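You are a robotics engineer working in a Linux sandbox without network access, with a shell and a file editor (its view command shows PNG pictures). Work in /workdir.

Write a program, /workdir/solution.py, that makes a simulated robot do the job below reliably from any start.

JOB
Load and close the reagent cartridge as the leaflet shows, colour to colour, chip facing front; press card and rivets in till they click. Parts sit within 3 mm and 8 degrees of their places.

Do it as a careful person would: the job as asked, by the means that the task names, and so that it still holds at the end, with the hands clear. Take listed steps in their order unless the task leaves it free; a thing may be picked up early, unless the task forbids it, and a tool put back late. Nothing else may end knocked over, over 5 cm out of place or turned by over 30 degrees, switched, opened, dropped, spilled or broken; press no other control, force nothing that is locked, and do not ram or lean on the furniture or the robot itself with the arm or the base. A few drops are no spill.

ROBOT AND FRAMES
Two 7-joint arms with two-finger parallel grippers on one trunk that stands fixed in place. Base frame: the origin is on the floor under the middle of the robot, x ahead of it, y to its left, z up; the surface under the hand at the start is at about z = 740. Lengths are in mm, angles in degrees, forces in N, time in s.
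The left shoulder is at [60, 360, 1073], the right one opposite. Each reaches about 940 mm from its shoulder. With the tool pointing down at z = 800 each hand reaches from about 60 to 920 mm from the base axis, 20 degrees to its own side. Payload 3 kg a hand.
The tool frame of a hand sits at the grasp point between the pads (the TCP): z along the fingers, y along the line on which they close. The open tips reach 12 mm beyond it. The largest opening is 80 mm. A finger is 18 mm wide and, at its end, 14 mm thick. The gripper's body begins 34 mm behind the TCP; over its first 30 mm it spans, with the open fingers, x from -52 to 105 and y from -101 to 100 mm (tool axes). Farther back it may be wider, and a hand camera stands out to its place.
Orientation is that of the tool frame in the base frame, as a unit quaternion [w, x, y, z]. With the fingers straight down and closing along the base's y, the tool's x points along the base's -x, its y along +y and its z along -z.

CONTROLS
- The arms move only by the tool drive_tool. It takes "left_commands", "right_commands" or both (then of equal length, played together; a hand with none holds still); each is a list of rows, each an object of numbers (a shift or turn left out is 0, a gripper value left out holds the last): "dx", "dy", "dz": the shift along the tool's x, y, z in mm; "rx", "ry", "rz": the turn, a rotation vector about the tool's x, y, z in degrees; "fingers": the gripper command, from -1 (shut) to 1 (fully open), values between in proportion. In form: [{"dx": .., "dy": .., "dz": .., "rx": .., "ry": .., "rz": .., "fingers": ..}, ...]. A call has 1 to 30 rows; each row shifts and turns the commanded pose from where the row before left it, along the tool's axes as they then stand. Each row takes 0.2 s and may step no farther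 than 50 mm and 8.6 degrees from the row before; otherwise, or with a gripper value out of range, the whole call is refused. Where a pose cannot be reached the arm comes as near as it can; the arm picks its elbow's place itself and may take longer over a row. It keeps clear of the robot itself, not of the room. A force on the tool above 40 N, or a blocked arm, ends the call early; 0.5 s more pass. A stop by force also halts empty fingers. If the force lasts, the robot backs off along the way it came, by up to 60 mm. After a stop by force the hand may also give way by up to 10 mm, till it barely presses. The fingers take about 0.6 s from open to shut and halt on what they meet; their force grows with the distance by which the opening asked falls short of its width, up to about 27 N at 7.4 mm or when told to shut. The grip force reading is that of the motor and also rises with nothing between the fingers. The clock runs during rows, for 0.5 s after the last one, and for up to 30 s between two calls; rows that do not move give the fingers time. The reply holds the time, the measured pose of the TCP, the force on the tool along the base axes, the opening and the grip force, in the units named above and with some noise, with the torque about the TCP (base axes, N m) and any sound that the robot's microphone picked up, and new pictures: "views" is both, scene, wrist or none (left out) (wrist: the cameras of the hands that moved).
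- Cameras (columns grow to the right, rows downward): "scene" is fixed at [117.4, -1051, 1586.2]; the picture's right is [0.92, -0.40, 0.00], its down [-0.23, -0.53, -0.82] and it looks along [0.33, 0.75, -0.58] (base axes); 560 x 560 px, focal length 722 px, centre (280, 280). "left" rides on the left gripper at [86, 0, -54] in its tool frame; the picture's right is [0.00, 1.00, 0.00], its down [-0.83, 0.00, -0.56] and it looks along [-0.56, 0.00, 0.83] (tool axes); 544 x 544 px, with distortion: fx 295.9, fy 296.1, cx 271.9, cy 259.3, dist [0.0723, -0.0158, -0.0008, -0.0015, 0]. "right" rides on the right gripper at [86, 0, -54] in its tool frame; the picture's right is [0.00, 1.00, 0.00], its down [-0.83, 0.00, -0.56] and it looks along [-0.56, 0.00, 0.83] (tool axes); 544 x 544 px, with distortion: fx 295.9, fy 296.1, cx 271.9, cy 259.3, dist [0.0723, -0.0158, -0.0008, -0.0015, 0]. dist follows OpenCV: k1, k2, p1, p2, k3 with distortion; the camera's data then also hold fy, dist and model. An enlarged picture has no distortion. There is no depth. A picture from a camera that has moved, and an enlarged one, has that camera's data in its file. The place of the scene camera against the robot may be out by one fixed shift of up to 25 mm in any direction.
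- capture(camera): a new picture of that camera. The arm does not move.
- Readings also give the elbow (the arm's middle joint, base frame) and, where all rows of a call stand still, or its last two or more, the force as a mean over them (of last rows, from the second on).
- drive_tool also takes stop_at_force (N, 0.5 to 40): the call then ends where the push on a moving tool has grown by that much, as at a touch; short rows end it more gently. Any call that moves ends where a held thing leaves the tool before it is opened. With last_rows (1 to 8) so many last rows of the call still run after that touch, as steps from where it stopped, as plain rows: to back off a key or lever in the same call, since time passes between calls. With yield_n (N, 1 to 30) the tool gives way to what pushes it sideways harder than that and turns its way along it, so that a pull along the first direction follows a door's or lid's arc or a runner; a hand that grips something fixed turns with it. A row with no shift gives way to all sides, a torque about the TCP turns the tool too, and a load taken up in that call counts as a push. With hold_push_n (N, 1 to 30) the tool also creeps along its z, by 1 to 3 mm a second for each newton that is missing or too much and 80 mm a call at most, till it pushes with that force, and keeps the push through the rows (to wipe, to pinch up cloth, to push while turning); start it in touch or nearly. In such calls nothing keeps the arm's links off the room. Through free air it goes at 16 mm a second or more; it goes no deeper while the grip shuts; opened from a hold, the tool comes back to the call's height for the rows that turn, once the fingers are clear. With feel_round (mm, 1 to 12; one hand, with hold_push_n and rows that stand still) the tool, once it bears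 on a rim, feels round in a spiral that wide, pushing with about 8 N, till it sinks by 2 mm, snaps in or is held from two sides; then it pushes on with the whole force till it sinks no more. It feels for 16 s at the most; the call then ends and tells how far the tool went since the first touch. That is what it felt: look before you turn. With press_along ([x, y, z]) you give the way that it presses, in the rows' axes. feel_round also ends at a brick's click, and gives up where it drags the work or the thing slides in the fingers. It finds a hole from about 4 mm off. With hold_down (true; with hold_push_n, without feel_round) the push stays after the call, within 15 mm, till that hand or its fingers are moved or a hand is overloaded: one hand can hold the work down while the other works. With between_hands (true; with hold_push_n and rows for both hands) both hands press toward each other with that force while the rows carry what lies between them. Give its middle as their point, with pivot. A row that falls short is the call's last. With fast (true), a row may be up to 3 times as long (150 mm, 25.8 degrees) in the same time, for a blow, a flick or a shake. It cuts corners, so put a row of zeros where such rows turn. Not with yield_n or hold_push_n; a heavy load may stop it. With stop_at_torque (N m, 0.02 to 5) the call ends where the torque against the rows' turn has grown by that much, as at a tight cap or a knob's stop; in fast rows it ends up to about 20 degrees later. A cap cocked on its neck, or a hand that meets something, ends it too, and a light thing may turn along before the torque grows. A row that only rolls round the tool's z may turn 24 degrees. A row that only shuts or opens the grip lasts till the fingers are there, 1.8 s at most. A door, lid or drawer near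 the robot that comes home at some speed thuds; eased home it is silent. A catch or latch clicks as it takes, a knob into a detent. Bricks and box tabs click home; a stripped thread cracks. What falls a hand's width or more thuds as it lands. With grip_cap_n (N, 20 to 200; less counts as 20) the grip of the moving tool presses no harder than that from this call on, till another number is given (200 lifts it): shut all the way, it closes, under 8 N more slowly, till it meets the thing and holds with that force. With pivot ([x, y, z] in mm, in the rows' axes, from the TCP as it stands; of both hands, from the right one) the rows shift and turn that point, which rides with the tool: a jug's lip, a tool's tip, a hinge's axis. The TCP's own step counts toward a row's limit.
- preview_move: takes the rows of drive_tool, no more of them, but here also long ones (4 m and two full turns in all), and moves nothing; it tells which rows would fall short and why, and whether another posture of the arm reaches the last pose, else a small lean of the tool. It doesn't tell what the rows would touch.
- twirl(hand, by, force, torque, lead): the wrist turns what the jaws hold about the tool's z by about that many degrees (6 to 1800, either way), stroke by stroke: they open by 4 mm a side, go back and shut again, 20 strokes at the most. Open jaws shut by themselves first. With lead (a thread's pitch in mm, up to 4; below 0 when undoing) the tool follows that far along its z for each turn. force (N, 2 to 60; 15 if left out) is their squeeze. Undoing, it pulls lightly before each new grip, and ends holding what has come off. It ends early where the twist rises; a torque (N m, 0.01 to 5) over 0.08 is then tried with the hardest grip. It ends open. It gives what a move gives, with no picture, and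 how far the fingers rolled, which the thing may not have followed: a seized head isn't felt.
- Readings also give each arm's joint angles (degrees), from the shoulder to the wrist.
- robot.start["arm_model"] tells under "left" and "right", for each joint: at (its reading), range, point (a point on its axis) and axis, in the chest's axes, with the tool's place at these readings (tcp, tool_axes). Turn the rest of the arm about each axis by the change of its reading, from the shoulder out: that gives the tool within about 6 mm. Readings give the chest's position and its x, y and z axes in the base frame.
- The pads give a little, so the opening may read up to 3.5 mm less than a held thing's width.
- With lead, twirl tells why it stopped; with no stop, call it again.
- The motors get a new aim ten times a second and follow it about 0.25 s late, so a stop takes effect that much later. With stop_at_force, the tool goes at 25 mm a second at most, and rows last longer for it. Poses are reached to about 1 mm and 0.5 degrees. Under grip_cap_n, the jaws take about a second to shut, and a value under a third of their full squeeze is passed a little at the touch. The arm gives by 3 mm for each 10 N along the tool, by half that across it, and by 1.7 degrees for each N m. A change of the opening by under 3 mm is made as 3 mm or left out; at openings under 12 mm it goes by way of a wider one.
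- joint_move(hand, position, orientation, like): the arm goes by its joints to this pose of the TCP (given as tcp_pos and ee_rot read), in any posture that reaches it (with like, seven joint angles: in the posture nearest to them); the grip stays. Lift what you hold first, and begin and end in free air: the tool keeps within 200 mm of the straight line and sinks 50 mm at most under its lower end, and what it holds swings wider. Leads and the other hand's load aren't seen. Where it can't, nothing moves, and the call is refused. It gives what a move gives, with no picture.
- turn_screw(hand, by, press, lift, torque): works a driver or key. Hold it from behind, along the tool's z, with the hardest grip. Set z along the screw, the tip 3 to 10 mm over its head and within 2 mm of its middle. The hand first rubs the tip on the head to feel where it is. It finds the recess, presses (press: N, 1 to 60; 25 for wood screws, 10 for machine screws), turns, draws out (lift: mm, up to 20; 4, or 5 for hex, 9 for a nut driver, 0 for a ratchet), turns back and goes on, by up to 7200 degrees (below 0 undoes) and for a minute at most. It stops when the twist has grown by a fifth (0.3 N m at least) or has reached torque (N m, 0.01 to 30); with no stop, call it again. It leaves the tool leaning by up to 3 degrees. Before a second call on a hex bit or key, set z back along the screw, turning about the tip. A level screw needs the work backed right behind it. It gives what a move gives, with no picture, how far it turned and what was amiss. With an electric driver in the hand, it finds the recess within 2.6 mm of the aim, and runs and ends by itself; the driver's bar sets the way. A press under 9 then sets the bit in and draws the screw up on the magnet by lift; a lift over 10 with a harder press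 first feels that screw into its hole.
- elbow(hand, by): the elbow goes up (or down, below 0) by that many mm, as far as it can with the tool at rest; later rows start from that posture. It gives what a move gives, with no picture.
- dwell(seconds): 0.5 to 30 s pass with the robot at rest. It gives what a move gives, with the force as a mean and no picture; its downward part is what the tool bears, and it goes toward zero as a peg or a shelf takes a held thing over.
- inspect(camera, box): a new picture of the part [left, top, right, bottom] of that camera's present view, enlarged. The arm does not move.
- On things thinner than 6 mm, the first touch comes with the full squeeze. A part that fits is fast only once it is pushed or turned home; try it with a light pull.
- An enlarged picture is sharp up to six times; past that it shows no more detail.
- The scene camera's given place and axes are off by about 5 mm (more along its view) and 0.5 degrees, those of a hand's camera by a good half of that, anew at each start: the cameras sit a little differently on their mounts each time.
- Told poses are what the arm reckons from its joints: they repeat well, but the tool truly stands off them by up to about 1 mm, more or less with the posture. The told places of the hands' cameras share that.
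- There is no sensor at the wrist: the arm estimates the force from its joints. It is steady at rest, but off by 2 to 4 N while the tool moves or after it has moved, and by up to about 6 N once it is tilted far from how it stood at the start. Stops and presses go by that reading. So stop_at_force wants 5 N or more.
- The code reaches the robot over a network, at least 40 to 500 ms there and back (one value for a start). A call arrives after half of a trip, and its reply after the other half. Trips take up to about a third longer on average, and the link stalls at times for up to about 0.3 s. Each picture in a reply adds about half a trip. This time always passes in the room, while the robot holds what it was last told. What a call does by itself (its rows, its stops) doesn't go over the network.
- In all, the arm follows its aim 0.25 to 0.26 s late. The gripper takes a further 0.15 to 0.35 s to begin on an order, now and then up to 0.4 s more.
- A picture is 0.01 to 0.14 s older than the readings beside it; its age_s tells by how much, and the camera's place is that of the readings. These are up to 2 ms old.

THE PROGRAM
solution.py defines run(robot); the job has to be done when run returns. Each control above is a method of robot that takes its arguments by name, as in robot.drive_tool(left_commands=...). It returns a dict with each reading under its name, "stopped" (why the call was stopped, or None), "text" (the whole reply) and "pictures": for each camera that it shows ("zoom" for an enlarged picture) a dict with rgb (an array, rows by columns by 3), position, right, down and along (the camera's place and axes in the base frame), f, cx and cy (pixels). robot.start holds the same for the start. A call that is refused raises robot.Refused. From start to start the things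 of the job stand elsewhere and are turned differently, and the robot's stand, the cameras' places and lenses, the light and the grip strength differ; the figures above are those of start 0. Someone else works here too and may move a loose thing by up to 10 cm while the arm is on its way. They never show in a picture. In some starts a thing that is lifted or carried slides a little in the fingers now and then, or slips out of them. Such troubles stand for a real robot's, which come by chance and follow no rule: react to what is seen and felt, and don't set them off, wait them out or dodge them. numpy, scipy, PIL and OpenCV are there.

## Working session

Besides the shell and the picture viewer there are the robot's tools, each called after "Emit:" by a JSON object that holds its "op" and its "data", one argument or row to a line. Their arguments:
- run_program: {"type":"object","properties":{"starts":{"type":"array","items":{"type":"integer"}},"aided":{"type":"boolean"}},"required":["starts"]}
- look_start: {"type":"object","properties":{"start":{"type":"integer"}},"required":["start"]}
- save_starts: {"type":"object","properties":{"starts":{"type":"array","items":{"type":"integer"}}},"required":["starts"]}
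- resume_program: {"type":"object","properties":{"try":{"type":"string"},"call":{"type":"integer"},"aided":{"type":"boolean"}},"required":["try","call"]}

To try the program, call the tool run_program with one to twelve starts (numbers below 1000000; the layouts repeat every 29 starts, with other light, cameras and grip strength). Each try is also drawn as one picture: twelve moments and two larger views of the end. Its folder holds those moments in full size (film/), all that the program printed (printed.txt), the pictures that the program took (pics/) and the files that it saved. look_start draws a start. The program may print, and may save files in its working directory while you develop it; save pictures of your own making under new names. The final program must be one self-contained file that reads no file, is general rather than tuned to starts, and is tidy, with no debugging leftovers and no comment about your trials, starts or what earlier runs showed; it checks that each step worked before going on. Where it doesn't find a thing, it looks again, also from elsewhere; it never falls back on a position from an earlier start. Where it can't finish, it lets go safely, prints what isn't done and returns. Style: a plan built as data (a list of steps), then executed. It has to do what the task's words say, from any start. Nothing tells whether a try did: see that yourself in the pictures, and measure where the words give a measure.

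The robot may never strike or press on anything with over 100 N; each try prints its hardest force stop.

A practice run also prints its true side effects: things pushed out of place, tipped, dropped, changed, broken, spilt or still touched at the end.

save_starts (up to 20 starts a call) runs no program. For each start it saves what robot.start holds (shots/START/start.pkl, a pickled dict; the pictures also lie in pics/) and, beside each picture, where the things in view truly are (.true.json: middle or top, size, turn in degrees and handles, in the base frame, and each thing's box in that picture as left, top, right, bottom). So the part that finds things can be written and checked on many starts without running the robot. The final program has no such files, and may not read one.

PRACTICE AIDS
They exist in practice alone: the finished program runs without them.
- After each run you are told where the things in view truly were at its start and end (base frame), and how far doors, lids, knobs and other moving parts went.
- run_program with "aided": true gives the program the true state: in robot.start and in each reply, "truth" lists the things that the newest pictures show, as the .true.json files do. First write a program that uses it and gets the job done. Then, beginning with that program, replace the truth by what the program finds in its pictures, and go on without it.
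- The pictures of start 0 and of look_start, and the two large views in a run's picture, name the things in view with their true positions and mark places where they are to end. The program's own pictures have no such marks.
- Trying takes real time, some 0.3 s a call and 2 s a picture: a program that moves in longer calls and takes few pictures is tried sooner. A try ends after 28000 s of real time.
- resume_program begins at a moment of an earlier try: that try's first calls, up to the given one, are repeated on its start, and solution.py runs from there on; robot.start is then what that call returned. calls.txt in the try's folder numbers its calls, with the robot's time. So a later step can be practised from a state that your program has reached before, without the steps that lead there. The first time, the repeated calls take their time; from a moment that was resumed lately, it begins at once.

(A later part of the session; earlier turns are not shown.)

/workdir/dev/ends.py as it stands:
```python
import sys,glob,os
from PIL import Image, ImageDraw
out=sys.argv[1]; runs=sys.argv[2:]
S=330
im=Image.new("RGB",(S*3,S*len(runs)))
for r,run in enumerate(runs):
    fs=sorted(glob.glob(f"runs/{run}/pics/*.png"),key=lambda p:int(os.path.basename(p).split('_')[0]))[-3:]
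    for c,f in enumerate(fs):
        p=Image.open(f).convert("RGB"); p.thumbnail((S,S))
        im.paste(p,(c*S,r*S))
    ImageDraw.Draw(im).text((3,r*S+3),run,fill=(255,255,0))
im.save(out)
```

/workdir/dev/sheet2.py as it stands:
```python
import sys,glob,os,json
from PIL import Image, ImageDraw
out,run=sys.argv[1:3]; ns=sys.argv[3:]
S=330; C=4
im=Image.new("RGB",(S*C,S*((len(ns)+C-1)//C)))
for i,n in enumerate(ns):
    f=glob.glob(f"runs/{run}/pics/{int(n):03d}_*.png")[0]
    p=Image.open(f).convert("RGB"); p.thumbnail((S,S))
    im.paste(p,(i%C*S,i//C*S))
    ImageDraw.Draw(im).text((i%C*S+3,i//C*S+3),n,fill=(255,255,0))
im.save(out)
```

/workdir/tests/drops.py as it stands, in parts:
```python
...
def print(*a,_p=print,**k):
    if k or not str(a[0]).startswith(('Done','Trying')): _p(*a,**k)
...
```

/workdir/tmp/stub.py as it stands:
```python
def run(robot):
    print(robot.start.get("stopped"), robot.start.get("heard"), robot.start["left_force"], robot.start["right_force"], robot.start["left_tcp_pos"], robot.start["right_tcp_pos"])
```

Emit:
{"op": "resume_program", "data": {
  "try": "037_start1013",
  "call": 279
}}

```text
start 1013: the program ran to its end; ended at 741 s after 0 calls; force stops 1, the hardest at 40 N; side effects: reagents card is still touched; picture: runs/040_start1013/film.png
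truly, at the start (base frame, mm): red reagent vial middle [649.0, -349.0, 775.0], turned 52.0 degrees; orange reagent vial middle [556.0, -329.0, 777.0], turned -95.0 degrees; yellow reagent vial middle [745.0, -217.0, 775.0], turned 45.0 degrees; green reagent vial middle [531.0, -497.0, 767.0], turned -33.0 degrees; blue reagent vial middle [645.0, -285.0, 775.0], turned 15.0 degrees; purple reagent vial middle [599.0, -509.0, 767.0], turned -82.0 degrees; pink reagent vial middle [621.0, -473.0, 767.0], turned 44.0 degrees; brown reagent vial middle [690.0, -324.0, 775.0], turned -82.0 degrees; teal buffer tank middle [767.0, 174.0, 775.0], turned -163.0 degrees; black buffer tank middle [687.0, 65.0, 775.0], turned -95.0 degrees; cream buffer tank middle [663.0, 137.0, 775.0], turned -74.0 degrees; white pooled library tube middle [592.0, 73.0, 772.0], turned -95.0 degrees; cartridge cover middle [529.0, -102.0, 760.0], turned -95.0 degrees; green chip card middle [599.0, 158.0, 766.0], turned -95.0 degrees; push rivet middle [679.0, 268.0, 749.0], turned -179.0 degrees; push rivet middle [528.0, 267.0, 748.0], turned 36.0 degrees
truly, at the end (base frame, mm): red reagent vial middle [697.0, -127.0, 780.0], turned 80.0 degrees; orange reagent vial middle [695.0, -155.0, 780.0], turned -80.0 degrees; yellow reagent vial middle [693.0, -183.0, 780.0], turned -93.0 degrees; blue reagent vial middle [643.0, -123.0, 780.0], turned -93.0 degrees; purple reagent vial middle [641.0, -151.0, 780.0], turned 27.0 degrees; teal buffer tank middle [694.0, -21.0, 780.0], turned -95.0 degrees; black buffer tank middle [690.0, -55.0, 780.0], turned -95.0 degrees; cream buffer tank middle [687.0, -89.0, 780.0], turned -95.0 degrees; white pooled library tube middle [592.0,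 73.0, 772.0], turned -95.0 degrees; cartridge cover middle [529.0, -102.0, 760.0], turned -95.0 degrees; green chip card middle [637.0, -69.0, 786.0], turned -95.0 degrees; push rivet middle [679.0, 268.0, 749.0], turned -179.0 degrees; push rivet middle [528.0, 267.0, 748.0], turned 36.0 degrees; push rivet middle [467.0, 233.0, 752.0], turned -132.0 degrees; push rivet middle [467.0, 95.0, 757.0], turned 60.0 degrees; cartridge frame middle [671.0, -114.0, 780.0], turned -95.0 degrees
None snap [-0.2, -0.3, 0.4] [-4.4, -2.3, 17.4] [470.7, 779.4, 1020.8] [637.4, -67.9, 802.1]
```

```bash
cd /workdir && cp tmp/solution_037.py solution.py
```

```text
(no output)
```

Emit:
{"op": "run_program", "data": {
  "starts": [1018,1019,1020,1021,1022,1023]
}}

```text
start 1018: the program ran to its end; ended at 1026 s after 475 calls; force stops 0; side effects: none; picture: runs/041_start1018/film.png
truly, at the start (base frame, mm): red reagent vial middle [737.0, -391.0, 767.0], turned -131.0 degrees; orange reagent vial middle [607.0, -258.0, 777.0], turned -89.0 degrees; yellow reagent vial middle [702.0, -203.0, 775.0], turned 160.0 degrees; green reagent vial middle [759.0, -272.0, 775.0], turned -179.0 degrees; blue reagent vial middle [606.0, -216.0, 777.0], turned -89.0 degrees; purple reagent vial middle [691.0, -422.0, 767.0], turned -32.0 degrees; pink reagent vial middle [664.0, -371.0, 775.0], turned -76.0 degrees; brown reagent vial middle [649.0, -215.0, 777.0], turned -72.0 degrees; teal buffer tank middle [620.0, 304.0, 775.0], turned -80.0 degrees; black buffer tank middle [740.0, 159.0, 775.0], turned -64.0 degrees; cream buffer tank middle [765.0, 235.0, 775.0], turned -3.0 degrees; white pooled library tube middle [642.0, 155.0, 770.0], turned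 47.0 degrees; cartridge cover middle [557.0, -35.0, 760.0], turned -89.0 degrees; green chip card middle [599.0, 231.0, 766.0], turned -89.0 degrees; push rivet middle [676.0, 209.0, 756.0], turned -138.0 degrees; push rivet middle [676.0, 249.0, 756.0], turned 75.0 degrees
truly, at the end (base frame, mm): red reagent vial middle [727.0, -44.0, 780.0], turned -17.0 degrees; orange reagent vial middle [728.0, -71.0, 780.0], turned 106.0 degrees; yellow reagent vial middle [729.0, -100.0, 780.0], turned 96.0 degrees; green reagent vial middle [729.0, -127.0, 780.0], turned -58.0 degrees; blue reagent vial middle [673.0, -45.0, 780.0], turned 75.0 degrees; purple reagent vial middle [674.0, -72.0, 780.0], turned 70.0 degrees; pink reagent vial middle [674.0, -101.0, 780.0], turned 156.0 degrees; brown reagent vial middle [675.0, -128.0, 780.0], turned -27.0 degrees; teal buffer tank middle [713.0, 62.0, 780.0], turned -89.0 degrees; black buffer tank middle [713.0, 28.0, 780.0], turned -89.0 degrees; cream buffer tank middle [714.0, -6.0, 780.0], turned -89.0 degrees; white pooled library tube middle [663.0, 55.0, 785.0], turned 72.0 degrees; cartridge cover middle [700.0, -32.0, 821.0], turned -89.0 degrees; green chip card middle [662.0, 9.0, 786.0], turned -89.0 degrees; push rivet middle [658.0, 88.0, 813.0], turned 77.0 degrees; push rivet middle [730.0, -153.0, 813.0], turned 168.0 degrees
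Done: find the cartridge.
Done: find the parts.
Done: clear the space behind the cartridge.
Done: load the tanks.
Done: load the back row of vials.
Done: load the front row of vials.
Done: press in the card and load the tube.
Done: check the load.
Done: put on the cover.
Done: press in the rivets.
Done: check the cover and the rivets.
Done: take the hands away.

start 1019: the program ran to its end; ended at 1257 s after 589 calls; force stops 0; side effects: none; picture: runs/041_start1019/film.png
truly, at the start (base frame, mm): red reagent vial middle [624.0, -527.0, 748.0], turned 154.0 degrees; orange reagent vial middle [564.0, -377.0, 777.0], turned -96.0 degrees; yellow reagent vial middle [716.0, -347.0, 775.0], turned 56.0 degrees; green reagent vial middle [668.0, -399.0, 775.0], turned 179.0 degrees; blue reagent vial middle [751.0, -267.0, 775.0], turned -105.0 degrees; purple reagent vial middle [640.0, -567.0, 748.0], turned -168.0 degrees; pink reagent vial middle [485.0, -514.0, 767.0], turned -68.0 degrees; brown reagent vial middle [679.0, -347.0, 775.0], turned -49.0 degrees; teal buffer tank middle [652.0, 116.0, 775.0], turned 177.0 degrees; black buffer tank middle [777.0, 19.0, 775.0], turned 143.0 degrees; cream buffer tank middle [599.0, 210.0, 772.0], turned 4.0 degrees; white pooled library tube middle [604.0, 25.0, 772.0], turned -96.0 degrees; cartridge cover middle [540.0, -149.0, 760.0], turned -96.0 degrees; green chip card middle [612.0, 110.0, 766.0], turned -96.0 degrees; push rivet middle [500.0, 120.0, 757.0], turned -128.0 degrees; push rivet middle [770.0, 194.0, 748.0], turned 120.0 degrees
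truly, at the end (base frame, mm): red reagent vial middle [708.0, -178.0, 780.0], turned 57.0 degrees; orange reagent vial middle [705.0, -205.0, 780.0], turned 159.0 degrees; yellow reagent vial middle [703.0, -234.0, 780.0], turned 41.0 degrees; green reagent vial middle [700.0, -262.0, 780.0], turned -28.0 degrees; blue reagent vial middle [654.0, -172.0, 780.0], turned 26.0 degrees; purple reagent vial middle [652.0, -201.0, 780.0], turned -85.0 degrees; pink reagent vial middle [649.0, -228.0, 780.0], turned 95.0 degrees; brown reagent vial middle [646.0, -256.0, 780.0], turned 115.0 degrees; teal buffer tank middle [705.0, -71.0, 780.0], turned -95.0 degrees; black buffer tank middle [702.0, -105.0, 780.0], turned 84.0 degrees; cream buffer tank middle [698.0, -139.0, 780.0], turned 85.0 degrees; white pooled library tube middle [655.0, -72.0, 785.0], turned -95.0 degrees; cartridge cover middle [682.0, -163.0, 821.0], turned -96.0 degrees; green chip card middle [648.0, -118.0, 786.0], turned -95.0 degrees; push rivet middle [734.0, -47.0, 813.0], turned 95.0 degrees; push rivet middle [698.0, -286.0, 813.0], turned 43.0 degrees
Done: find the cartridge.
Done: find the parts.
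Done: clear the space behind the cartridge.
Done: load the tanks.
Trying again: a move was stopped in row 12 (right hand): the held thing left the tool.
Done: load the back row of vials.
Done: load the front row of vials.
Done: press in the card and load the tube.
Done: check the load.
Done: put on the cover.
Done: press in the rivets.
Done: check the cover and the rivets.
Done: take the hands away.

start 1020: the program ran to its end; ended at 1304 s after 537 calls; force stops 0; side effects: none; picture: runs/041_start1020/film.png
truly, at the start (base frame, mm): red reagent vial middle [710.0, -373.0, 775.0], turned 42.0 degrees; orange reagent vial middle [682.0, -207.0, 775.0], turned 123.0 degrees; yellow reagent vial middle [740.0, -268.0, 775.0], turned -46.0 degrees; green reagent vial middle [672.0, -301.0, 775.0], turned -46.0 degrees; blue reagent vial middle [602.0, -216.0, 777.0], turned -93.0 degrees; purple reagent vial middle [565.0, -314.0, 775.0], turned -141.0 degrees; pink reagent vial middle [524.0, -388.0, 767.0], turned 164.0 degrees; brown reagent vial middle [765.0, -201.0, 775.0], turned -65.0 degrees; teal buffer tank middle [786.0, 204.0, 775.0], turned 21.0 degrees; black buffer tank middle [835.0, 126.0, 754.0], turned 62.0 degrees; cream buffer tank middle [628.0, 337.0, 767.0], turned -65.0 degrees; white pooled library tube middle [598.0, 157.0, 770.0], turned -92.0 degrees; cartridge cover middle [565.0, -32.0, 760.0], turned -93.0 degrees; green chip card middle [626.0, 230.0, 766.0], turned -93.0 degrees; push rivet middle [799.0, 337.0, 748.0], turned -16.0 degrees; push rivet middle [523.0, 333.0, 749.0], turned -17.0 degrees
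truly, at the end (base frame, mm): red reagent vial middle [735.0, -53.0, 780.0], turned 53.0 degrees; orange reagent vial middle [733.0, -81.0, 780.0], turned 147.0 degrees; yellow reagent vial middle [732.0, -109.0, 780.0], turned 83.0 degrees; green reagent vial middle [730.0, -137.0, 780.0], turned -40.0 degrees; blue reagent vial middle [680.0, -51.0, 780.0], turned 70.0 degrees; purple reagent vial middle [679.0, -79.0, 780.0], turned -156.0 degrees; pink reagent vial middle [678.0, -107.0, 780.0], turned -157.0 degrees; brown reagent vial middle [676.0, -134.0, 780.0], turned -50.0 degrees; teal buffer tank middle [727.0, 53.0, 780.0], turned -93.0 degrees; black buffer tank middle [726.0, 19.0, 780.0], turned -93.0 degrees; cream buffer tank middle [724.0, -15.0, 780.0], turned -93.0 degrees; white pooled library tube middle [677.0, 50.0, 785.0], turned -29.0 degrees; cartridge cover middle [708.0, -40.0, 821.0], turned -93.0 degrees; green chip card middle [672.0, 4.0, 786.0], turned -93.0 degrees; push rivet middle [730.0, -162.0, 813.0], turned 53.0 degrees; push rivet middle [754.0, 79.0, 813.0], turned 99.0 degrees
Done: find the cartridge.
Done: find the parts.
Done: clear the space behind the cartridge.
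Done: load the tanks.
Done: load the back row of vials.
Done: load the front row of vials.
Done: press in the card and load the tube.
Done: check the load.
Done: put on the cover.
Trying again: the fingers met something on their way to the front left rivet.
Trying again: the fingers met something on their way to the front right rivet.
Done: press in the rivets.
Done: check the cover and the rivets.
Done: take the hands away.

start 1021: the program ran to its end; ended at 1056 s after 489 calls; force stops 0; side effects: none; picture: runs/041_start1021/film.png
truly, at the start (base frame, mm): red reagent vial middle [714.0, -341.0, 775.0], turned 171.0 degrees; orange reagent vial middle [750.0, -300.0, 775.0], turned 14.0 degrees; yellow reagent vial middle [783.0, -248.0, 775.0], turned 41.0 degrees; green reagent vial middle [646.0, -469.0, 767.0], turned -108.0 degrees; blue reagent vial middle [727.0, -234.0, 775.0], turned 23.0 degrees; purple reagent vial middle [716.0, -397.0, 775.0], turned 55.0 degrees; pink reagent vial middle [566.0, -450.0, 767.0], turned -55.0 degrees; brown reagent vial middle [706.0, -278.0, 775.0], turned -4.0 degrees; teal buffer tank middle [696.0, 299.0, 772.0], turned 15.0 degrees; black buffer tank middle [735.0, 118.0, 775.0], turned 84.0 degrees; cream buffer tank middle [628.0, 317.0, 767.0], turned 25.0 degrees; white pooled library tube middle [627.0, 125.0, 770.0], turned -49.0 degrees; cartridge cover middle [562.0, -77.0, 760.0], turned -87.0 degrees; green chip card middle [594.0, 191.0, 766.0], turned -87.0 degrees; push rivet middle [554.0, 250.0, 757.0], turned 89.0 degrees; push rivet middle [522.0, 308.0, 749.0], turned 170.0 degrees
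truly, at the end (base frame, mm): red reagent vial middle [732.0, -78.0, 780.0], turned 173.0 degrees; orange reagent vial middle [734.0, -106.0, 780.0], turned 136.0 degrees; yellow reagent vial middle [736.0, -134.0, 780.0], turned 154.0 degrees; green reagent vial middle [736.0, -162.0, 780.0], turned -43.0 degrees; blue reagent vial middle [678.0, -81.0, 780.0], turned -44.0 degrees; purple reagent vial middle [679.0, -109.0, 780.0], turned 122.0 degrees; pink reagent vial middle [681.0, -137.0, 780.0], turned 16.0 degrees; brown reagent vial middle [683.0, -165.0, 780.0], turned -27.0 degrees; teal buffer tank middle [713.0, 27.0, 780.0], turned 93.0 degrees; black buffer tank middle [715.0, -7.0, 780.0], turned 93.0 degrees; cream buffer tank middle [717.0, -40.0, 780.0], turned 93.0 degrees; white pooled library tube middle [663.0, 19.0, 785.0], turned 100.0 degrees; cartridge cover middle [705.0, -67.0, 821.0], turned -87.0 degrees; green chip card middle [664.0, -27.0, 786.0], turned -87.0 degrees; push rivet middle [738.0, 55.0, 813.0], turned 58.0 degrees; push rivet middle [739.0, -187.0, 813.0], turned 127.0 degrees
Done: find the cartridge.
Done: find the parts.
Done: clear the space behind the cartridge.
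Done: load the tanks.
Done: load the back row of vials.
Done: load the front row of vials.
Done: press in the card and load the tube.
Done: check the load.
Done: put on the cover.
Done: press in the rivets.
Done: check the cover and the rivets.
Done: take the hands away.

start 1022: the program ran to its end; ended at 1626 s after 690 calls; force stops 0; side effects: none; picture: runs/041_start1022/film.png
truly, at the start (base frame, mm): red reagent vial middle [678.0, -456.0, 767.0], turned -89.0 degrees; orange reagent vial middle [662.0, -268.0, 775.0], turned -14.0 degrees; yellow reagent vial middle [736.0, -303.0, 775.0], turned 35.0 degrees; green reagent vial middle [532.0, -463.0, 767.0], turned 100.0 degrees; blue reagent vial middle [626.0, -307.0, 777.0], turned -84.0 degrees; purple reagent vial middle [573.0, -446.0, 767.0], turned 127.0 degrees; pink reagent vial middle [662.0, -341.0, 775.0], turned 33.0 degrees; brown reagent vial middle [741.0, -262.0, 775.0], turned -17.0 degrees; teal buffer tank middle [775.0, 226.0, 775.0], turned -69.0 degrees; black buffer tank middle [726.0, 89.0, 775.0], turned -97.0 degrees; cream buffer tank middle [693.0, 216.0, 775.0], turned -135.0 degrees; white pooled library tube middle [612.0, 104.0, 770.0], turned -7.0 degrees; cartridge cover middle [564.0, -74.0, 760.0], turned -97.0 degrees; green chip card middle [641.0, 184.0, 766.0], turned -97.0 degrees; push rivet middle [756.0, 300.0, 749.0], turned 148.0 degrees; push rivet middle [600.0, 259.0, 756.0], turned -123.0 degrees
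truly, at the end (base frame, mm): red reagent vial middle [731.0, -106.0, 780.0], turned -95.0 degrees; orange reagent vial middle [728.0, -133.0, 780.0], turned -3.0 degrees; yellow reagent vial middle [725.0, -161.0, 780.0], turned 44.0 degrees; green reagent vial middle [721.0, -189.0, 780.0], turned 120.0 degrees; blue reagent vial middle [677.0, -100.0, 780.0], turned -82.0 degrees; purple reagent vial middle [674.0, -128.0, 780.0], turned 153.0 degrees; pink reagent vial middle [671.0, -155.0, 780.0], turned 32.0 degrees; brown reagent vial middle [668.0, -183.0, 780.0], turned -17.0 degrees; teal buffer tank middle [731.0, 1.0, 780.0], turned -97.0 degrees; black buffer tank middle [727.0, -33.0, 780.0], turned -97.0 degrees; cream buffer tank middle [723.0, -66.0, 780.0], turned -97.0 degrees; white pooled library tube middle [680.0, 0.0, 785.0], turned 43.0 degrees; cartridge cover middle [706.0, -91.0, 821.0], turned -97.0 degrees; green chip card middle [673.0, -45.0, 786.0], turned -96.0 degrees; push rivet middle [720.0, -214.0, 813.0], turned -112.0 degrees; push rivet middle [680.0, 34.0, 813.0], turned 57.0 degrees
Done: find the cartridge.
Done: find the parts.
Done: clear the space behind the cartridge.
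Trying again: the fingers are 0 mm apart where the teal tank should be between them.
Trying again: a move was stopped in row 10 (left hand): the held thing left the tool.
Trying again: a move was stopped in row 12 (left hand): the held thing left the tool.
Done: load the tanks.
Trying again: a move was stopped in row 13 (right hand): the held thing left the tool.
Done: load the back row of vials.
Done: load the front row of vials.
Trying again: the chip card did not go where it should.
Done: press in the card and load the tube.
Done: check the load.
Done: put on the cover.
Trying again: a move was stopped in row 25 (left hand): the held thing left the tool.
Done: press in the rivets.
Done: check the cover and the rivets.
Done: take the hands away.

start 1023: the program ran to its end; ended at 1109 s after 519 calls; force stops 0; side effects: none; picture: runs/041_start1023/film.png
truly, at the start (base frame, mm): red reagent vial middle [513.0, -737.0, 775.0], turned 57.0 degrees; orange reagent vial middle [629.0, -622.0, 775.0], turned -125.0 degrees; yellow reagent vial middle [695.0, -668.0, 775.0], turned 40.0 degrees; green reagent vial middle [531.0, -860.0, 767.0], turned -55.0 degrees; blue reagent vial middle [627.0, -673.0, 775.0], turned -62.0 degrees; purple reagent vial middle [648.0, -721.0, 775.0], turned -33.0 degrees; pink reagent vial middle [584.0, -813.0, 767.0], turned 78.0 degrees; brown reagent vial middle [587.0, -684.0, 777.0], turned -92.0 degrees; teal buffer tank middle [598.0, -73.0, 767.0], turned 100.0 degrees; black buffer tank middle [765.0, -177.0, 772.0], turned 72.0 degrees; cream buffer tank middle [709.0, -67.0, 767.0], turned 19.0 degrees; white pooled library tube middle [596.0, -310.0, 770.0], turned -13.0 degrees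; cartridge cover middle [508.0, -456.0, 760.0], turned -92.0 degrees; green chip card middle [566.0, -193.0, 766.0], turned -92.0 degrees; push rivet middle [672.0, -156.0, 756.0], turned 24.0 degrees; push rivet middle [516.0, -100.0, 748.0], turned -120.0 degrees
truly, at the end (base frame, mm): red reagent vial middle [677.0, -474.0, 780.0], turned -130.0 degrees; orange reagent vial middle [676.0, -502.0, 780.0], turned 29.0 degrees; yellow reagent vial middle [675.0, -530.0, 780.0], turned -168.0 degrees; green reagent vial middle [673.0, -558.0, 780.0], turned 105.0 degrees; blue reagent vial middle [623.0, -472.0, 780.0], turned -70.0 degrees; purple reagent vial middle [622.0, -500.0, 780.0], turned 117.0 degrees; pink reagent vial middle [621.0, -528.0, 780.0], turned -152.0 degrees; brown reagent vial middle [619.0, -556.0, 780.0], turned 14.0 degrees; teal buffer tank middle [669.0, -368.0, 780.0], turned 88.0 degrees; black buffer tank middle [668.0, -402.0, 780.0], turned 88.0 degrees; cream buffer tank middle [666.0, -436.0, 780.0], turned 88.0 degrees; white pooled library tube middle [619.0, -372.0, 785.0], turned -131.0 degrees; cartridge cover middle [650.0, -461.0, 821.0], turned -92.0 degrees; green chip card middle [615.0, -418.0, 786.0], turned -92.0 degrees; push rivet middle [616.0, -339.0, 813.0], turned 69.0 degrees; push rivet middle [618.0, -581.0, 813.0], turned -162.0 degrees
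Done: find the cartridge.
Done: find the parts.
Done: clear the space behind the cartridge.
Done: load the tanks.
Done: load the back row of vials.
Done: load the front row of vials.
Done: press in the card and load the tube.
Done: check the load.
Done: put on the cover.
Trying again: the back left rivet does not show where it should be.
Done: press in the rivets.
Done: check the cover and the rivets.
Done: take the hands away.
```

```bash
cd /workdir; sed -i 's/^S=330/S=280/' dev/ends.py; python3 dev/ends.py tmp/ends_b.png 041_start10{18,19,20,21,22,23}; for d in runs/037_* runs/041_*; do cmp solution.py $d/solution.py; done; cat runs/037_*/printed.txt runs/041_*/printed.txt | grep Trying | sed -E 's/.*(left the tool|does not show|mm apart|did not go|met something|shifted).*/\1/' | sort | uniq -c; grep -l "left the tool" runs/037_*/printed.txt runs/041_*/printed.txt | wc -l; python3 dev/sheet2.py tmp/s.png 037_start1013 76 82 88 94 100 106 109 115 121 124 130 136
```

```text
      2 did not go
      4 does not show
     10 left the tool
      2 met something
      2 mm apart
6Traceback (most recent call last):
  File "/workdir/dev/sheet2.py", line 7, in <module>
    f=glob.glob(f"runs/{run}/pics/{int(n):03d}_*.png")[0]
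      ~~~~~~~~~~~~~~~~~~~~~~~~~~~~~~~~~~~~~~~~~~~~~~~~^^^
IndexError: list index out of range
```

View /workdir/tmp/ends_b.png

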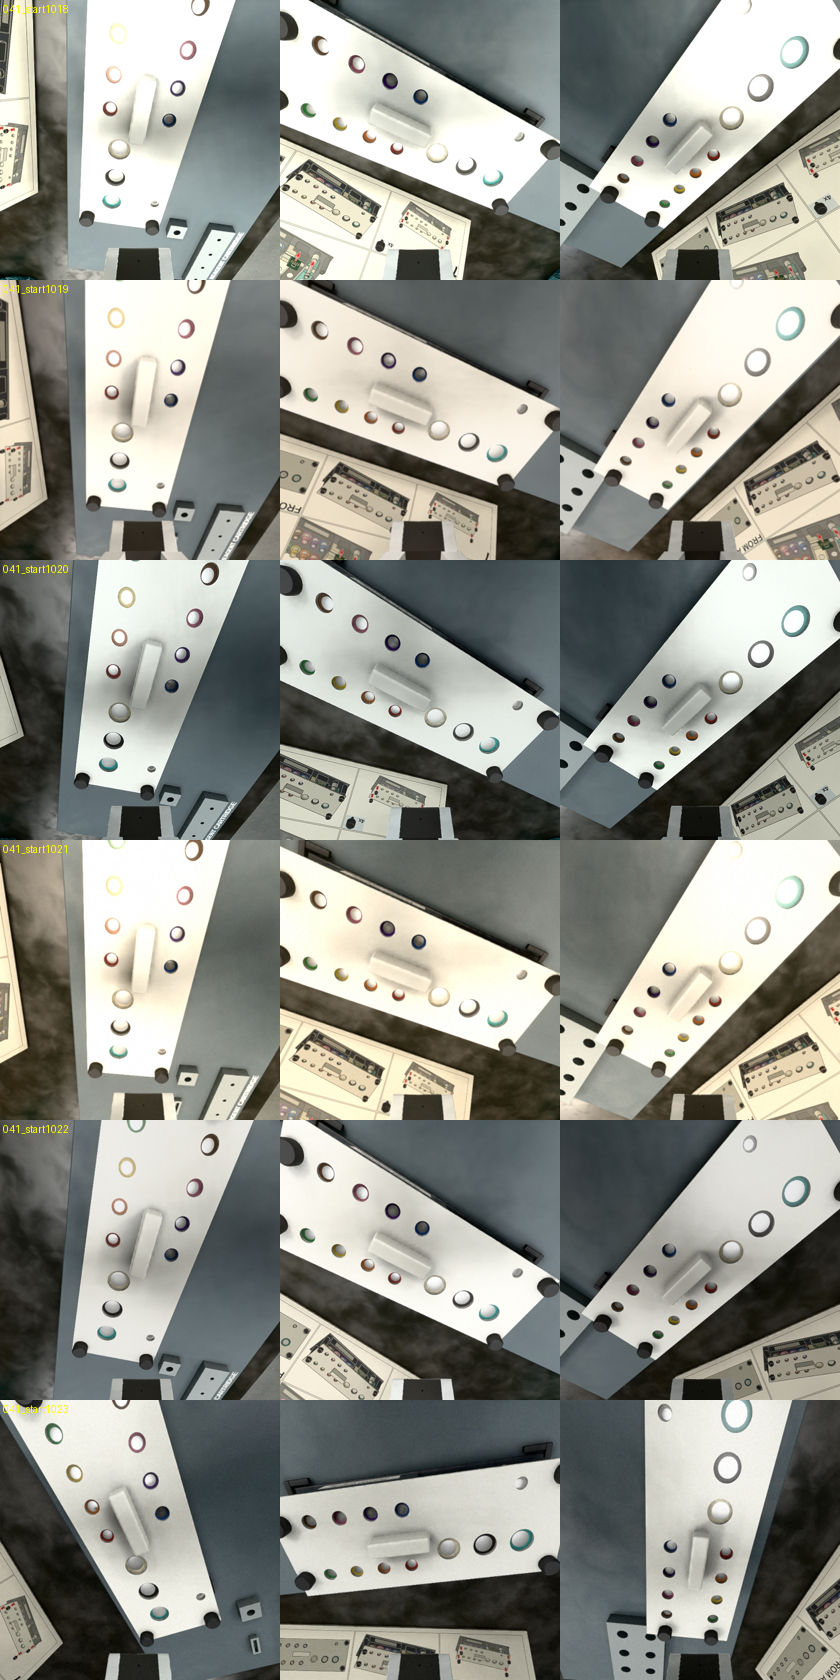

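View /workdir/tmp/s.png

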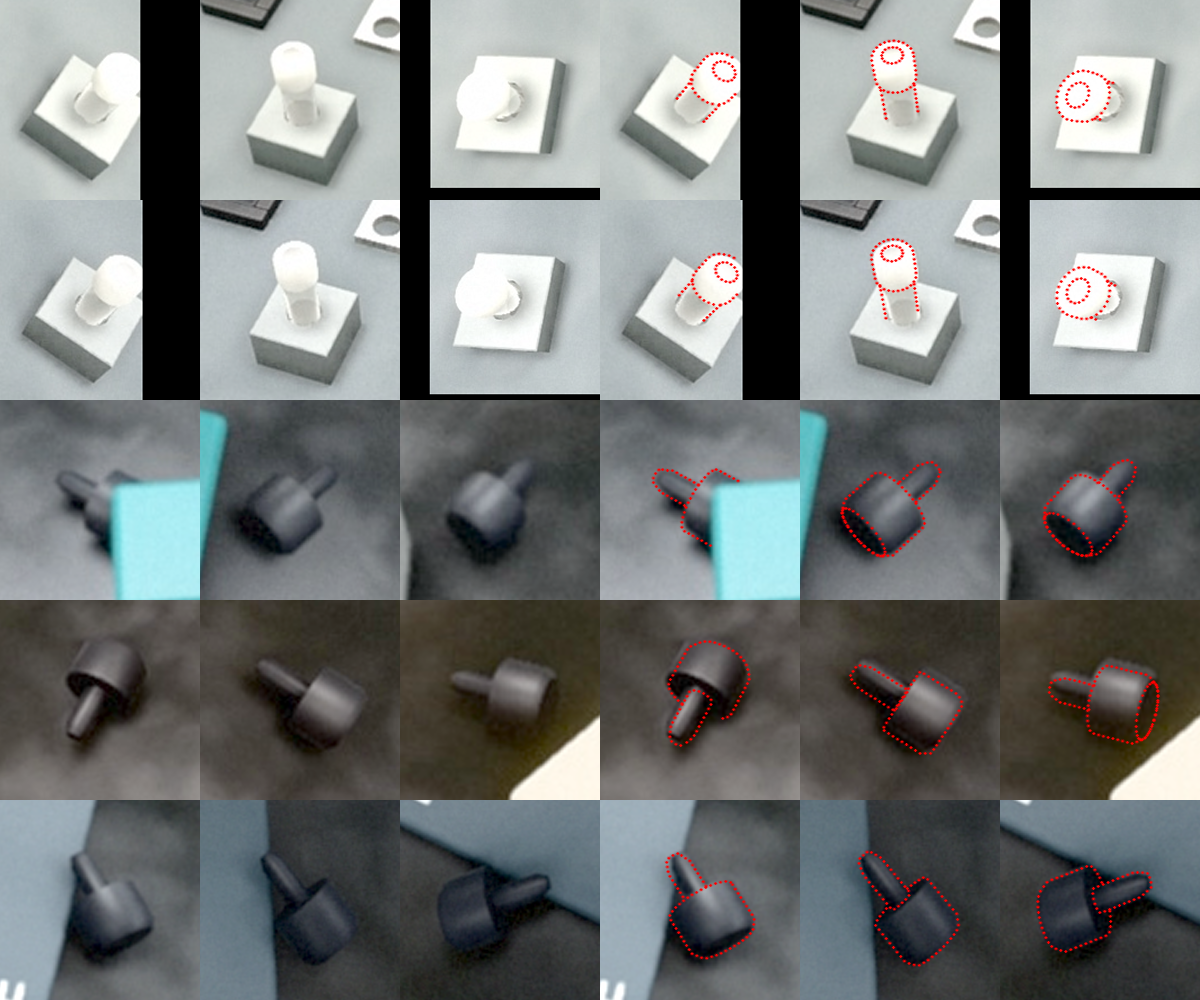

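```bash
cd /workdir && ls runs/037_start1013/pics | grep png | cut -d_ -f1 | tr '\n' ' ' | cut -c1-420; cp tmp/stub.py solution.py
```

```text
000 000 000 004 009 012 015 019 025 028 031 034 037 039 042 044 047 049 052 057 059 062 064 067 069 072 074 077 079 082 084 088 091 093 095 101 108 115 118 122 129 136 139 146 153 156 163 169 177 184 186 192 196 202 209 212 219 225 228 235 241 245 252 259 264 271 277 280 287 293 296 303 305 311 314 321 329 332 338 345 347 349 351 353 355 358 360 363 369 375 379 385 391 394 401 406 415 417 423 425 427 429 432 439 445 
```

Emit:
{"op": "resume_program", "data": {
  "try": "037_start1013",
  "call": 97
}}

```text
start 1013: the program ran to its end; ended at 304 s after 0 calls; force stops 0; side effects: reagents teal is still touched; picture: runs/042_start1013/film.png
truly, at the start (base frame, mm): red reagent vial middle [649.0, -349.0, 775.0], turned 52.0 degrees; orange reagent vial middle [556.0, -329.0, 777.0], turned -95.0 degrees; yellow reagent vial middle [745.0, -217.0, 775.0], turned 45.0 degrees; green reagent vial middle [531.0, -497.0, 767.0], turned -33.0 degrees; blue reagent vial middle [645.0, -285.0, 775.0], turned 15.0 degrees; purple reagent vial middle [599.0, -509.0, 767.0], turned -82.0 degrees; pink reagent vial middle [621.0, -473.0, 767.0], turned 44.0 degrees; brown reagent vial middle [690.0, -324.0, 775.0], turned -82.0 degrees; teal buffer tank middle [767.0, 174.0, 775.0], turned -163.0 degrees; black buffer tank middle [687.0, 65.0, 775.0], turned -95.0 degrees; cream buffer tank middle [663.0, 137.0, 775.0], turned -74.0 degrees; white pooled library tube middle [592.0, 73.0, 772.0], turned -95.0 degrees; cartridge cover middle [529.0, -102.0, 760.0], turned -95.0 degrees; green chip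 card middle [599.0, 158.0, 766.0], turned -95.0 degrees; push rivet middle [679.0, 268.0, 749.0], turned -179.0 degrees; push rivet middle [528.0, 267.0, 748.0], turned 36.0 degrees
truly, at the end (base frame, mm): red reagent vial middle [649.0, -349.0, 775.0], turned 52.0 degrees; yellow reagent vial middle [692.0, -558.0, 767.0], turned 96.0 degrees; green reagent vial middle [531.0, -497.0, 767.0], turned -33.0 degrees; blue reagent vial middle [645.0, -285.0, 775.0], turned 15.0 degrees; purple reagent vial middle [599.0, -509.0, 767.0], turned -82.0 degrees; pink reagent vial middle [621.0, -473.0, 767.0], turned 44.0 degrees; brown reagent vial middle [690.0, -324.0, 775.0], turned -82.0 degrees; teal buffer tank middle [767.0, 174.0, 775.0], turned -163.0 degrees; black buffer tank middle [687.0, 65.0, 775.0], turned -95.0 degrees; cream buffer tank middle [663.0, 137.0, 775.0], turned -74.0 degrees; white pooled library tube middle [592.0, 73.0, 772.0], turned -95.0 degrees; cartridge cover middle [529.0, -102.0, 760.0], turned -95.0 degrees; green chip card middle [599.0, 158.0, 766.0], turned -95.0 degrees; push rivet middle [679.0, 268.0, 749.0], turned -179.0 degrees; push rivet middle [528.0, 267.0, 748.0], turned 36.0 degrees; push rivet middle [467.0, 233.0, 752.0], turned -132.0 degrees
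None None [0.4, 0.2, 0.2] [0.4, 0.7, -2.2] [766.7, 173.1, 795.5] [469.6, -779.5, 1021.4]
```

```bash
cd /workdir && cp tmp/solution_037.py solution.py
```

```text
(no output)
```

```bash
cd /workdir && cp tmp/stub.py solution.py
```

```text
(no output)
```

Emit:
{"op": "resume_program", "data": {
  "try": "037_start1013",
  "call": 221
}}

```text
start 1013: the program ran to its end; ended at 599 s after 0 calls; force stops 0; side effects: none; picture: runs/043_start1013/film.png
truly, at the start (base frame, mm): red reagent vial middle [649.0, -349.0, 775.0], turned 52.0 degrees; orange reagent vial middle [556.0, -329.0, 777.0], turned -95.0 degrees; yellow reagent vial middle [745.0, -217.0, 775.0], turned 45.0 degrees; green reagent vial middle [531.0, -497.0, 767.0], turned -33.0 degrees; blue reagent vial middle [645.0, -285.0, 775.0], turned 15.0 degrees; purple reagent vial middle [599.0, -509.0, 767.0], turned -82.0 degrees; pink reagent vial middle [621.0, -473.0, 767.0], turned 44.0 degrees; brown reagent vial middle [690.0, -324.0, 775.0], turned -82.0 degrees; teal buffer tank middle [767.0, 174.0, 775.0], turned -163.0 degrees; black buffer tank middle [687.0, 65.0, 775.0], turned -95.0 degrees; cream buffer tank middle [663.0, 137.0, 775.0], turned -74.0 degrees; white pooled library tube middle [592.0, 73.0, 772.0], turned -95.0 degrees; cartridge cover middle [529.0, -102.0, 760.0], turned -95.0 degrees; green chip card middle [599.0, 158.0, 766.0], turned -95.0 degrees; push rivet middle [679.0, 268.0, 749.0], turned -179.0 degrees; push rivet middle [528.0, 267.0, 748.0], turned 36.0 degrees
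truly, at the end (base frame, mm): red reagent vial middle [697.0, -127.0, 780.0], turned 79.0 degrees; orange reagent vial middle [695.0, -155.0, 780.0], turned -80.0 degrees; yellow reagent vial middle [693.0, -183.0, 780.0], turned -93.0 degrees; green reagent vial middle [691.0, -212.0, 780.0], turned 33.0 degrees; blue reagent vial middle [643.0, -123.0, 780.0], turned -92.0 degrees; purple reagent vial middle [599.0, -509.0, 767.0], turned -82.0 degrees; pink reagent vial middle [621.0, -473.0, 767.0], turned 44.0 degrees; brown reagent vial middle [690.0, -324.0, 775.0], turned -82.0 degrees; teal buffer tank middle [694.0, -21.0, 780.0], turned -95.0 degrees; black buffer tank middle [690.0, -55.0, 780.0], turned -95.0 degrees; cream buffer tank middle [688.0, -89.0, 780.0], turned -95.0 degrees; white pooled library tube middle [592.0, 73.0, 772.0], turned -95.0 degrees; cartridge cover middle [529.0, -102.0, 760.0], turned -95.0 degrees; green chip card middle [599.0, 158.0, 766.0], turned -95.0 degrees; push rivet middle [679.0, 268.0, 749.0], turned -179.0 degrees; push rivet middle [528.0, 267.0, 748.0], turned 36.0 degrees
None None [-0.8, 0.9, -0.9] [0.8, 0.3, -3.5] [470.9, 779.6, 1020.3] [642.5, -122.9, 932.5]
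```

```bash
cd /workdir && cp tmp/solution_037.py solution.py
```

```text
(no output)
```

```bash
cd /workdir && cp tmp/stub.py solution.py
```

```text
(no output)
```

Emit:
{"op": "resume_program", "data": {
  "try": "037_start1013",
  "call": 232
}}

```text
start 1013: the program ran to its end; ended at 632 s after 0 calls; force stops 0; side effects: none; picture: runs/044_start1013/film.png
truly, at the start (base frame, mm): red reagent vial middle [649.0, -349.0, 775.0], turned 52.0 degrees; orange reagent vial middle [556.0, -329.0, 777.0], turned -95.0 degrees; yellow reagent vial middle [745.0, -217.0, 775.0], turned 45.0 degrees; green reagent vial middle [531.0, -497.0, 767.0], turned -33.0 degrees; blue reagent vial middle [645.0, -285.0, 775.0], turned 15.0 degrees; purple reagent vial middle [599.0, -509.0, 767.0], turned -82.0 degrees; pink reagent vial middle [621.0, -473.0, 767.0], turned 44.0 degrees; brown reagent vial middle [690.0, -324.0, 775.0], turned -82.0 degrees; teal buffer tank middle [767.0, 174.0, 775.0], turned -163.0 degrees; black buffer tank middle [687.0, 65.0, 775.0], turned -95.0 degrees; cream buffer tank middle [663.0, 137.0, 775.0], turned -74.0 degrees; white pooled library tube middle [592.0, 73.0, 772.0], turned -95.0 degrees; cartridge cover middle [529.0, -102.0, 760.0], turned -95.0 degrees; green chip card middle [599.0, 158.0, 766.0], turned -95.0 degrees; push rivet middle [679.0, 268.0, 749.0], turned -179.0 degrees; push rivet middle [528.0, 267.0, 748.0], turned 36.0 degrees
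truly, at the end (base frame, mm): red reagent vial middle [697.0, -127.0, 780.0], turned 79.0 degrees; orange reagent vial middle [695.0, -155.0, 780.0], turned -80.0 degrees; yellow reagent vial middle [693.0, -183.0, 780.0], turned -93.0 degrees; green reagent vial middle [691.0, -212.0, 780.0], turned 33.0 degrees; blue reagent vial middle [643.0, -123.0, 780.0], turned -92.0 degrees; purple reagent vial middle [641.0, -151.0, 780.0], turned 27.0 degrees; teal buffer tank middle [694.0, -21.0, 780.0], turned -95.0 degrees; black buffer tank middle [690.0, -55.0, 780.0], turned -95.0 degrees; cream buffer tank middle [688.0, -89.0, 780.0], turned -95.0 degrees; cartridge cover middle [529.0, -102.0, 760.0], turned -95.0 degrees; green chip card middle [599.0, 158.0, 766.0], turned -95.0 degrees; push rivet middle [679.0, 268.0, 749.0], turned -179.0 degrees; push rivet middle [528.0, 267.0, 748.0], turned 36.0 degrees; push rivet middle [467.0, 233.0, 752.0], turned -132.0 degrees; cartridge frame middle [671.0, -113.0, 780.0], turned -95.0 degrees; reagent cartridge kit board middle [601.0, -108.0, 754.0], turned -95.0 degrees
None None [-1.0, 0.6, -1.3] [0.5, 0.8, -0.9] [470.9, 779.6, 1020.4] [641.0, -150.2, 803.4]
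```

```bash
cd /workdir && cp tmp/solution_037.py solution.py
```

```text
(no output)
```

```bash
cd /workdir && cp tmp/stub.py solution.py
```

```text
(no output)
```

Emit:
{"op": "resume_program", "data": {
  "try": "037_start1013",
  "call": 256
}}

```text
start 1013: the program ran to its end; ended at 688 s after 0 calls; force stops 0; side effects: reagents brown is still touched; picture: runs/045_start1013/film.png
truly, at the start (base frame, mm): red reagent vial middle [649.0, -349.0, 775.0], turned 52.0 degrees; orange reagent vial middle [556.0, -329.0, 777.0], turned -95.0 degrees; yellow reagent vial middle [745.0, -217.0, 775.0], turned 45.0 degrees; green reagent vial middle [531.0, -497.0, 767.0], turned -33.0 degrees; blue reagent vial middle [645.0, -285.0, 775.0], turned 15.0 degrees; purple reagent vial middle [599.0, -509.0, 767.0], turned -82.0 degrees; pink reagent vial middle [621.0, -473.0, 767.0], turned 44.0 degrees; brown reagent vial middle [690.0, -324.0, 775.0], turned -82.0 degrees; teal buffer tank middle [767.0, 174.0, 775.0], turned -163.0 degrees; black buffer tank middle [687.0, 65.0, 775.0], turned -95.0 degrees; cream buffer tank middle [663.0, 137.0, 775.0], turned -74.0 degrees; white pooled library tube middle [592.0, 73.0, 772.0], turned -95.0 degrees; cartridge cover middle [529.0, -102.0, 760.0], turned -95.0 degrees; green chip card middle [599.0, 158.0, 766.0], turned -95.0 degrees; push rivet middle [679.0, 268.0, 749.0], turned -179.0 degrees; push rivet middle [528.0, 267.0, 748.0], turned 36.0 degrees
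truly, at the end (base frame, mm): red reagent vial middle [697.0, -127.0, 780.0], turned 79.0 degrees; orange reagent vial middle [695.0, -155.0, 780.0], turned -80.0 degrees; yellow reagent vial middle [692.0, -183.0, 780.0], turned -93.0 degrees; green reagent vial middle [690.0, -212.0, 780.0], turned 33.0 degrees; blue reagent vial middle [643.0, -123.0, 780.0], turned -92.0 degrees; purple reagent vial middle [641.0, -151.0, 780.0], turned 27.0 degrees; pink reagent vial middle [638.0, -179.0, 780.0], turned -178.0 degrees; brown reagent vial middle [690.0, -324.0, 776.0], turned -83.0 degrees; teal buffer tank middle [694.0, -21.0, 780.0], turned -95.0 degrees; black buffer tank middle [690.0, -55.0, 780.0], turned -95.0 degrees; cream buffer tank middle [687.0, -89.0, 780.0], turned -95.0 degrees; green chip card middle [599.0, 158.0, 766.0], turned -95.0 degrees; push rivet middle [679.0, 268.0, 749.0], turned -179.0 degrees; push rivet middle [528.0, 267.0, 748.0], turned 36.0 degrees; push rivet middle [467.0, 233.0, 752.0], turned -132.0 degrees; cartridge frame middle [671.0, -113.0, 780.0], turned -95.0 degrees
None None [-0.4, -1.1, -0.6] [0.1, 0.0, -1.2] [470.9, 779.6, 1020.4] [690.4, -323.1, 799.6]
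```

Emit:
{"op": "resume_program", "data": {
  "try": "037_start1013",
  "call": 273
}}

```text
start 1013: the program ran to its end; ended at 725 s after 0 calls; force stops 0; side effects: reagents card is still touched; picture: runs/046_start1013/film.png
truly, at the start (base frame, mm): red reagent vial middle [649.0, -349.0, 775.0], turned 52.0 degrees; orange reagent vial middle [556.0, -329.0, 777.0], turned -95.0 degrees; yellow reagent vial middle [745.0, -217.0, 775.0], turned 45.0 degrees; green reagent vial middle [531.0, -497.0, 767.0], turned -33.0 degrees; blue reagent vial middle [645.0, -285.0, 775.0], turned 15.0 degrees; purple reagent vial middle [599.0, -509.0, 767.0], turned -82.0 degrees; pink reagent vial middle [621.0, -473.0, 767.0], turned 44.0 degrees; brown reagent vial middle [690.0, -324.0, 775.0], turned -82.0 degrees; teal buffer tank middle [767.0, 174.0, 775.0], turned -163.0 degrees; black buffer tank middle [687.0, 65.0, 775.0], turned -95.0 degrees; cream buffer tank middle [663.0, 137.0, 775.0], turned -74.0 degrees; white pooled library tube middle [592.0, 73.0, 772.0], turned -95.0 degrees; cartridge cover middle [529.0, -102.0, 760.0], turned -95.0 degrees; green chip card middle [599.0, 158.0, 766.0], turned -95.0 degrees; push rivet middle [679.0, 268.0, 749.0], turned -179.0 degrees; push rivet middle [528.0, 267.0, 748.0], turned 36.0 degrees
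truly, at the end (base frame, mm): yellow reagent vial middle [693.0, -183.0, 780.0], turned -93.0 degrees; green reagent vial middle [691.0, -211.0, 780.0], turned 33.0 degrees; brown reagent vial middle [637.0, -206.0, 780.0], turned -5.0 degrees; white pooled library tube middle [592.0, 73.0, 772.0], turned -95.0 degrees; green chip card middle [599.0, 158.0, 766.0], turned -95.0 degrees; push rivet middle [679.0, 268.0, 749.0], turned -179.0 degrees; push rivet middle [528.0, 267.0, 748.0], turned 36.0 degrees; push rivet middle [467.0, 233.0, 752.0], turned -132.0 degrees; reagent cartridge kit board middle [601.0, -108.0, 754.0], turned -95.0 degrees; cartridge frame middle [671.0, -113.0, 780.0], turned -95.0 degrees; reagent cartridge leaflet middle [933.0, -58.0, 873.0], turned -106.0 degrees; teal lab t-shirt middle [940.0, 356.0, 784.0], its own corners (two of the hem, then the upper outer ends) [[940.0, 262.0, 743.0], [922.0, 368.0, 742.0], [1061.0, 265.0, 752.0], [875.0, 293.0, 741.0]], the middle of its top edge [982.0, 463.0, 744.0], 12% lying open
None None [0.1, 1.2, -0.6] [0.4, 0.1, -1.3] [470.6, 779.7, 1020.4] [598.7, 158.8, 781.5]
```

```bash
cd /workdir && cp tmp/solution_037.py solution.py
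```

```text
(no output)
```

```bash
cd /workdir && cp tmp/stub.py solution.py
```

```text
(no output)
```

Emit:
{"op": "resume_program", "data": {
  "try": "037_start1013",
  "call": 278
}}

```text
start 1013: the program ran to its end; ended at 739 s after 0 calls; force stops 0; side effects: reagents card is still touched; picture: runs/047_start1013/film.png
truly, at the start (base frame, mm): red reagent vial middle [649.0, -349.0, 775.0], turned 52.0 degrees; orange reagent vial middle [556.0, -329.0, 777.0], turned -95.0 degrees; yellow reagent vial middle [745.0, -217.0, 775.0], turned 45.0 degrees; green reagent vial middle [531.0, -497.0, 767.0], turned -33.0 degrees; blue reagent vial middle [645.0, -285.0, 775.0], turned 15.0 degrees; purple reagent vial middle [599.0, -509.0, 767.0], turned -82.0 degrees; pink reagent vial middle [621.0, -473.0, 767.0], turned 44.0 degrees; brown reagent vial middle [690.0, -324.0, 775.0], turned -82.0 degrees; teal buffer tank middle [767.0, 174.0, 775.0], turned -163.0 degrees; black buffer tank middle [687.0, 65.0, 775.0], turned -95.0 degrees; cream buffer tank middle [663.0, 137.0, 775.0], turned -74.0 degrees; white pooled library tube middle [592.0, 73.0, 772.0], turned -95.0 degrees; cartridge cover middle [529.0, -102.0, 760.0], turned -95.0 degrees; green chip card middle [599.0, 158.0, 766.0], turned -95.0 degrees; push rivet middle [679.0, 268.0, 749.0], turned -179.0 degrees; push rivet middle [528.0, 267.0, 748.0], turned 36.0 degrees
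truly, at the end (base frame, mm): red reagent vial middle [697.0, -127.0, 780.0], turned 79.0 degrees; orange reagent vial middle [695.0, -155.0, 780.0], turned -80.0 degrees; blue reagent vial middle [643.0, -123.0, 780.0], turned -92.0 degrees; purple reagent vial middle [641.0, -151.0, 780.0], turned 27.0 degrees; teal buffer tank middle [693.0, -21.0, 780.0], turned -95.0 degrees; black buffer tank middle [690.0, -55.0, 781.0], turned -95.0 degrees; cream buffer tank middle [688.0, -89.0, 780.0], turned -95.0 degrees; cartridge cover middle [529.0, -102.0, 760.0], turned -95.0 degrees; green chip card middle [637.0, -68.0, 794.0], turned -95.0 degrees; push rivet middle [679.0, 268.0, 749.0], turned -179.0 degrees; push rivet middle [528.0, 267.0, 748.0], turned 36.0 degrees; push rivet middle [467.0, 233.0, 752.0], turned -132.0 degrees; push rivet middle [467.0, 95.0, 757.0], turned 60.0 degrees; cartridge frame middle [671.0, -113.0, 780.0], turned -95.0 degrees; reagent cartridge kit board middle [601.0, -108.0, 754.0], turned -95.0 degrees; reagent cartridge leaflet middle [933.0, -58.0, 873.0], turned -106.0 degrees
None None [-0.5, -0.3, -1.1] [0.3, 1.2, 2.4] [470.4, 779.5, 1020.6] [636.9, -68.1, 808.6]
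```

```bash
cd /workdir && cp tmp/solution_037.py solution.py
```

```text
(no output)
```

```bash
cd /workdir && cmp solution.py runs/041_start1023/solution.py && cmp solution.py runs/037_start1012/solution.py && python3 -c "import solution; print(len(solution.PLAN), 'steps')" && wc -l solution.py && grep -n "print(\|open(\|truth\|pickle" solution.py; rm -rf __pycache__
```

```text
12 steps
2316 solution.py
1278:def footprint(picture, height):
1552:    maps = [EdgeMap(picture, *footprint(picture, bench.frame[2, 3] + level))
2239:        print(f"Trying again: {trouble}.")
2311:            print(f"Stopped: {trouble}. Not done: {'; '.join(step[0] for step in PLAN[number:])}.")
2316:        print(f"Done: {title}.")
```

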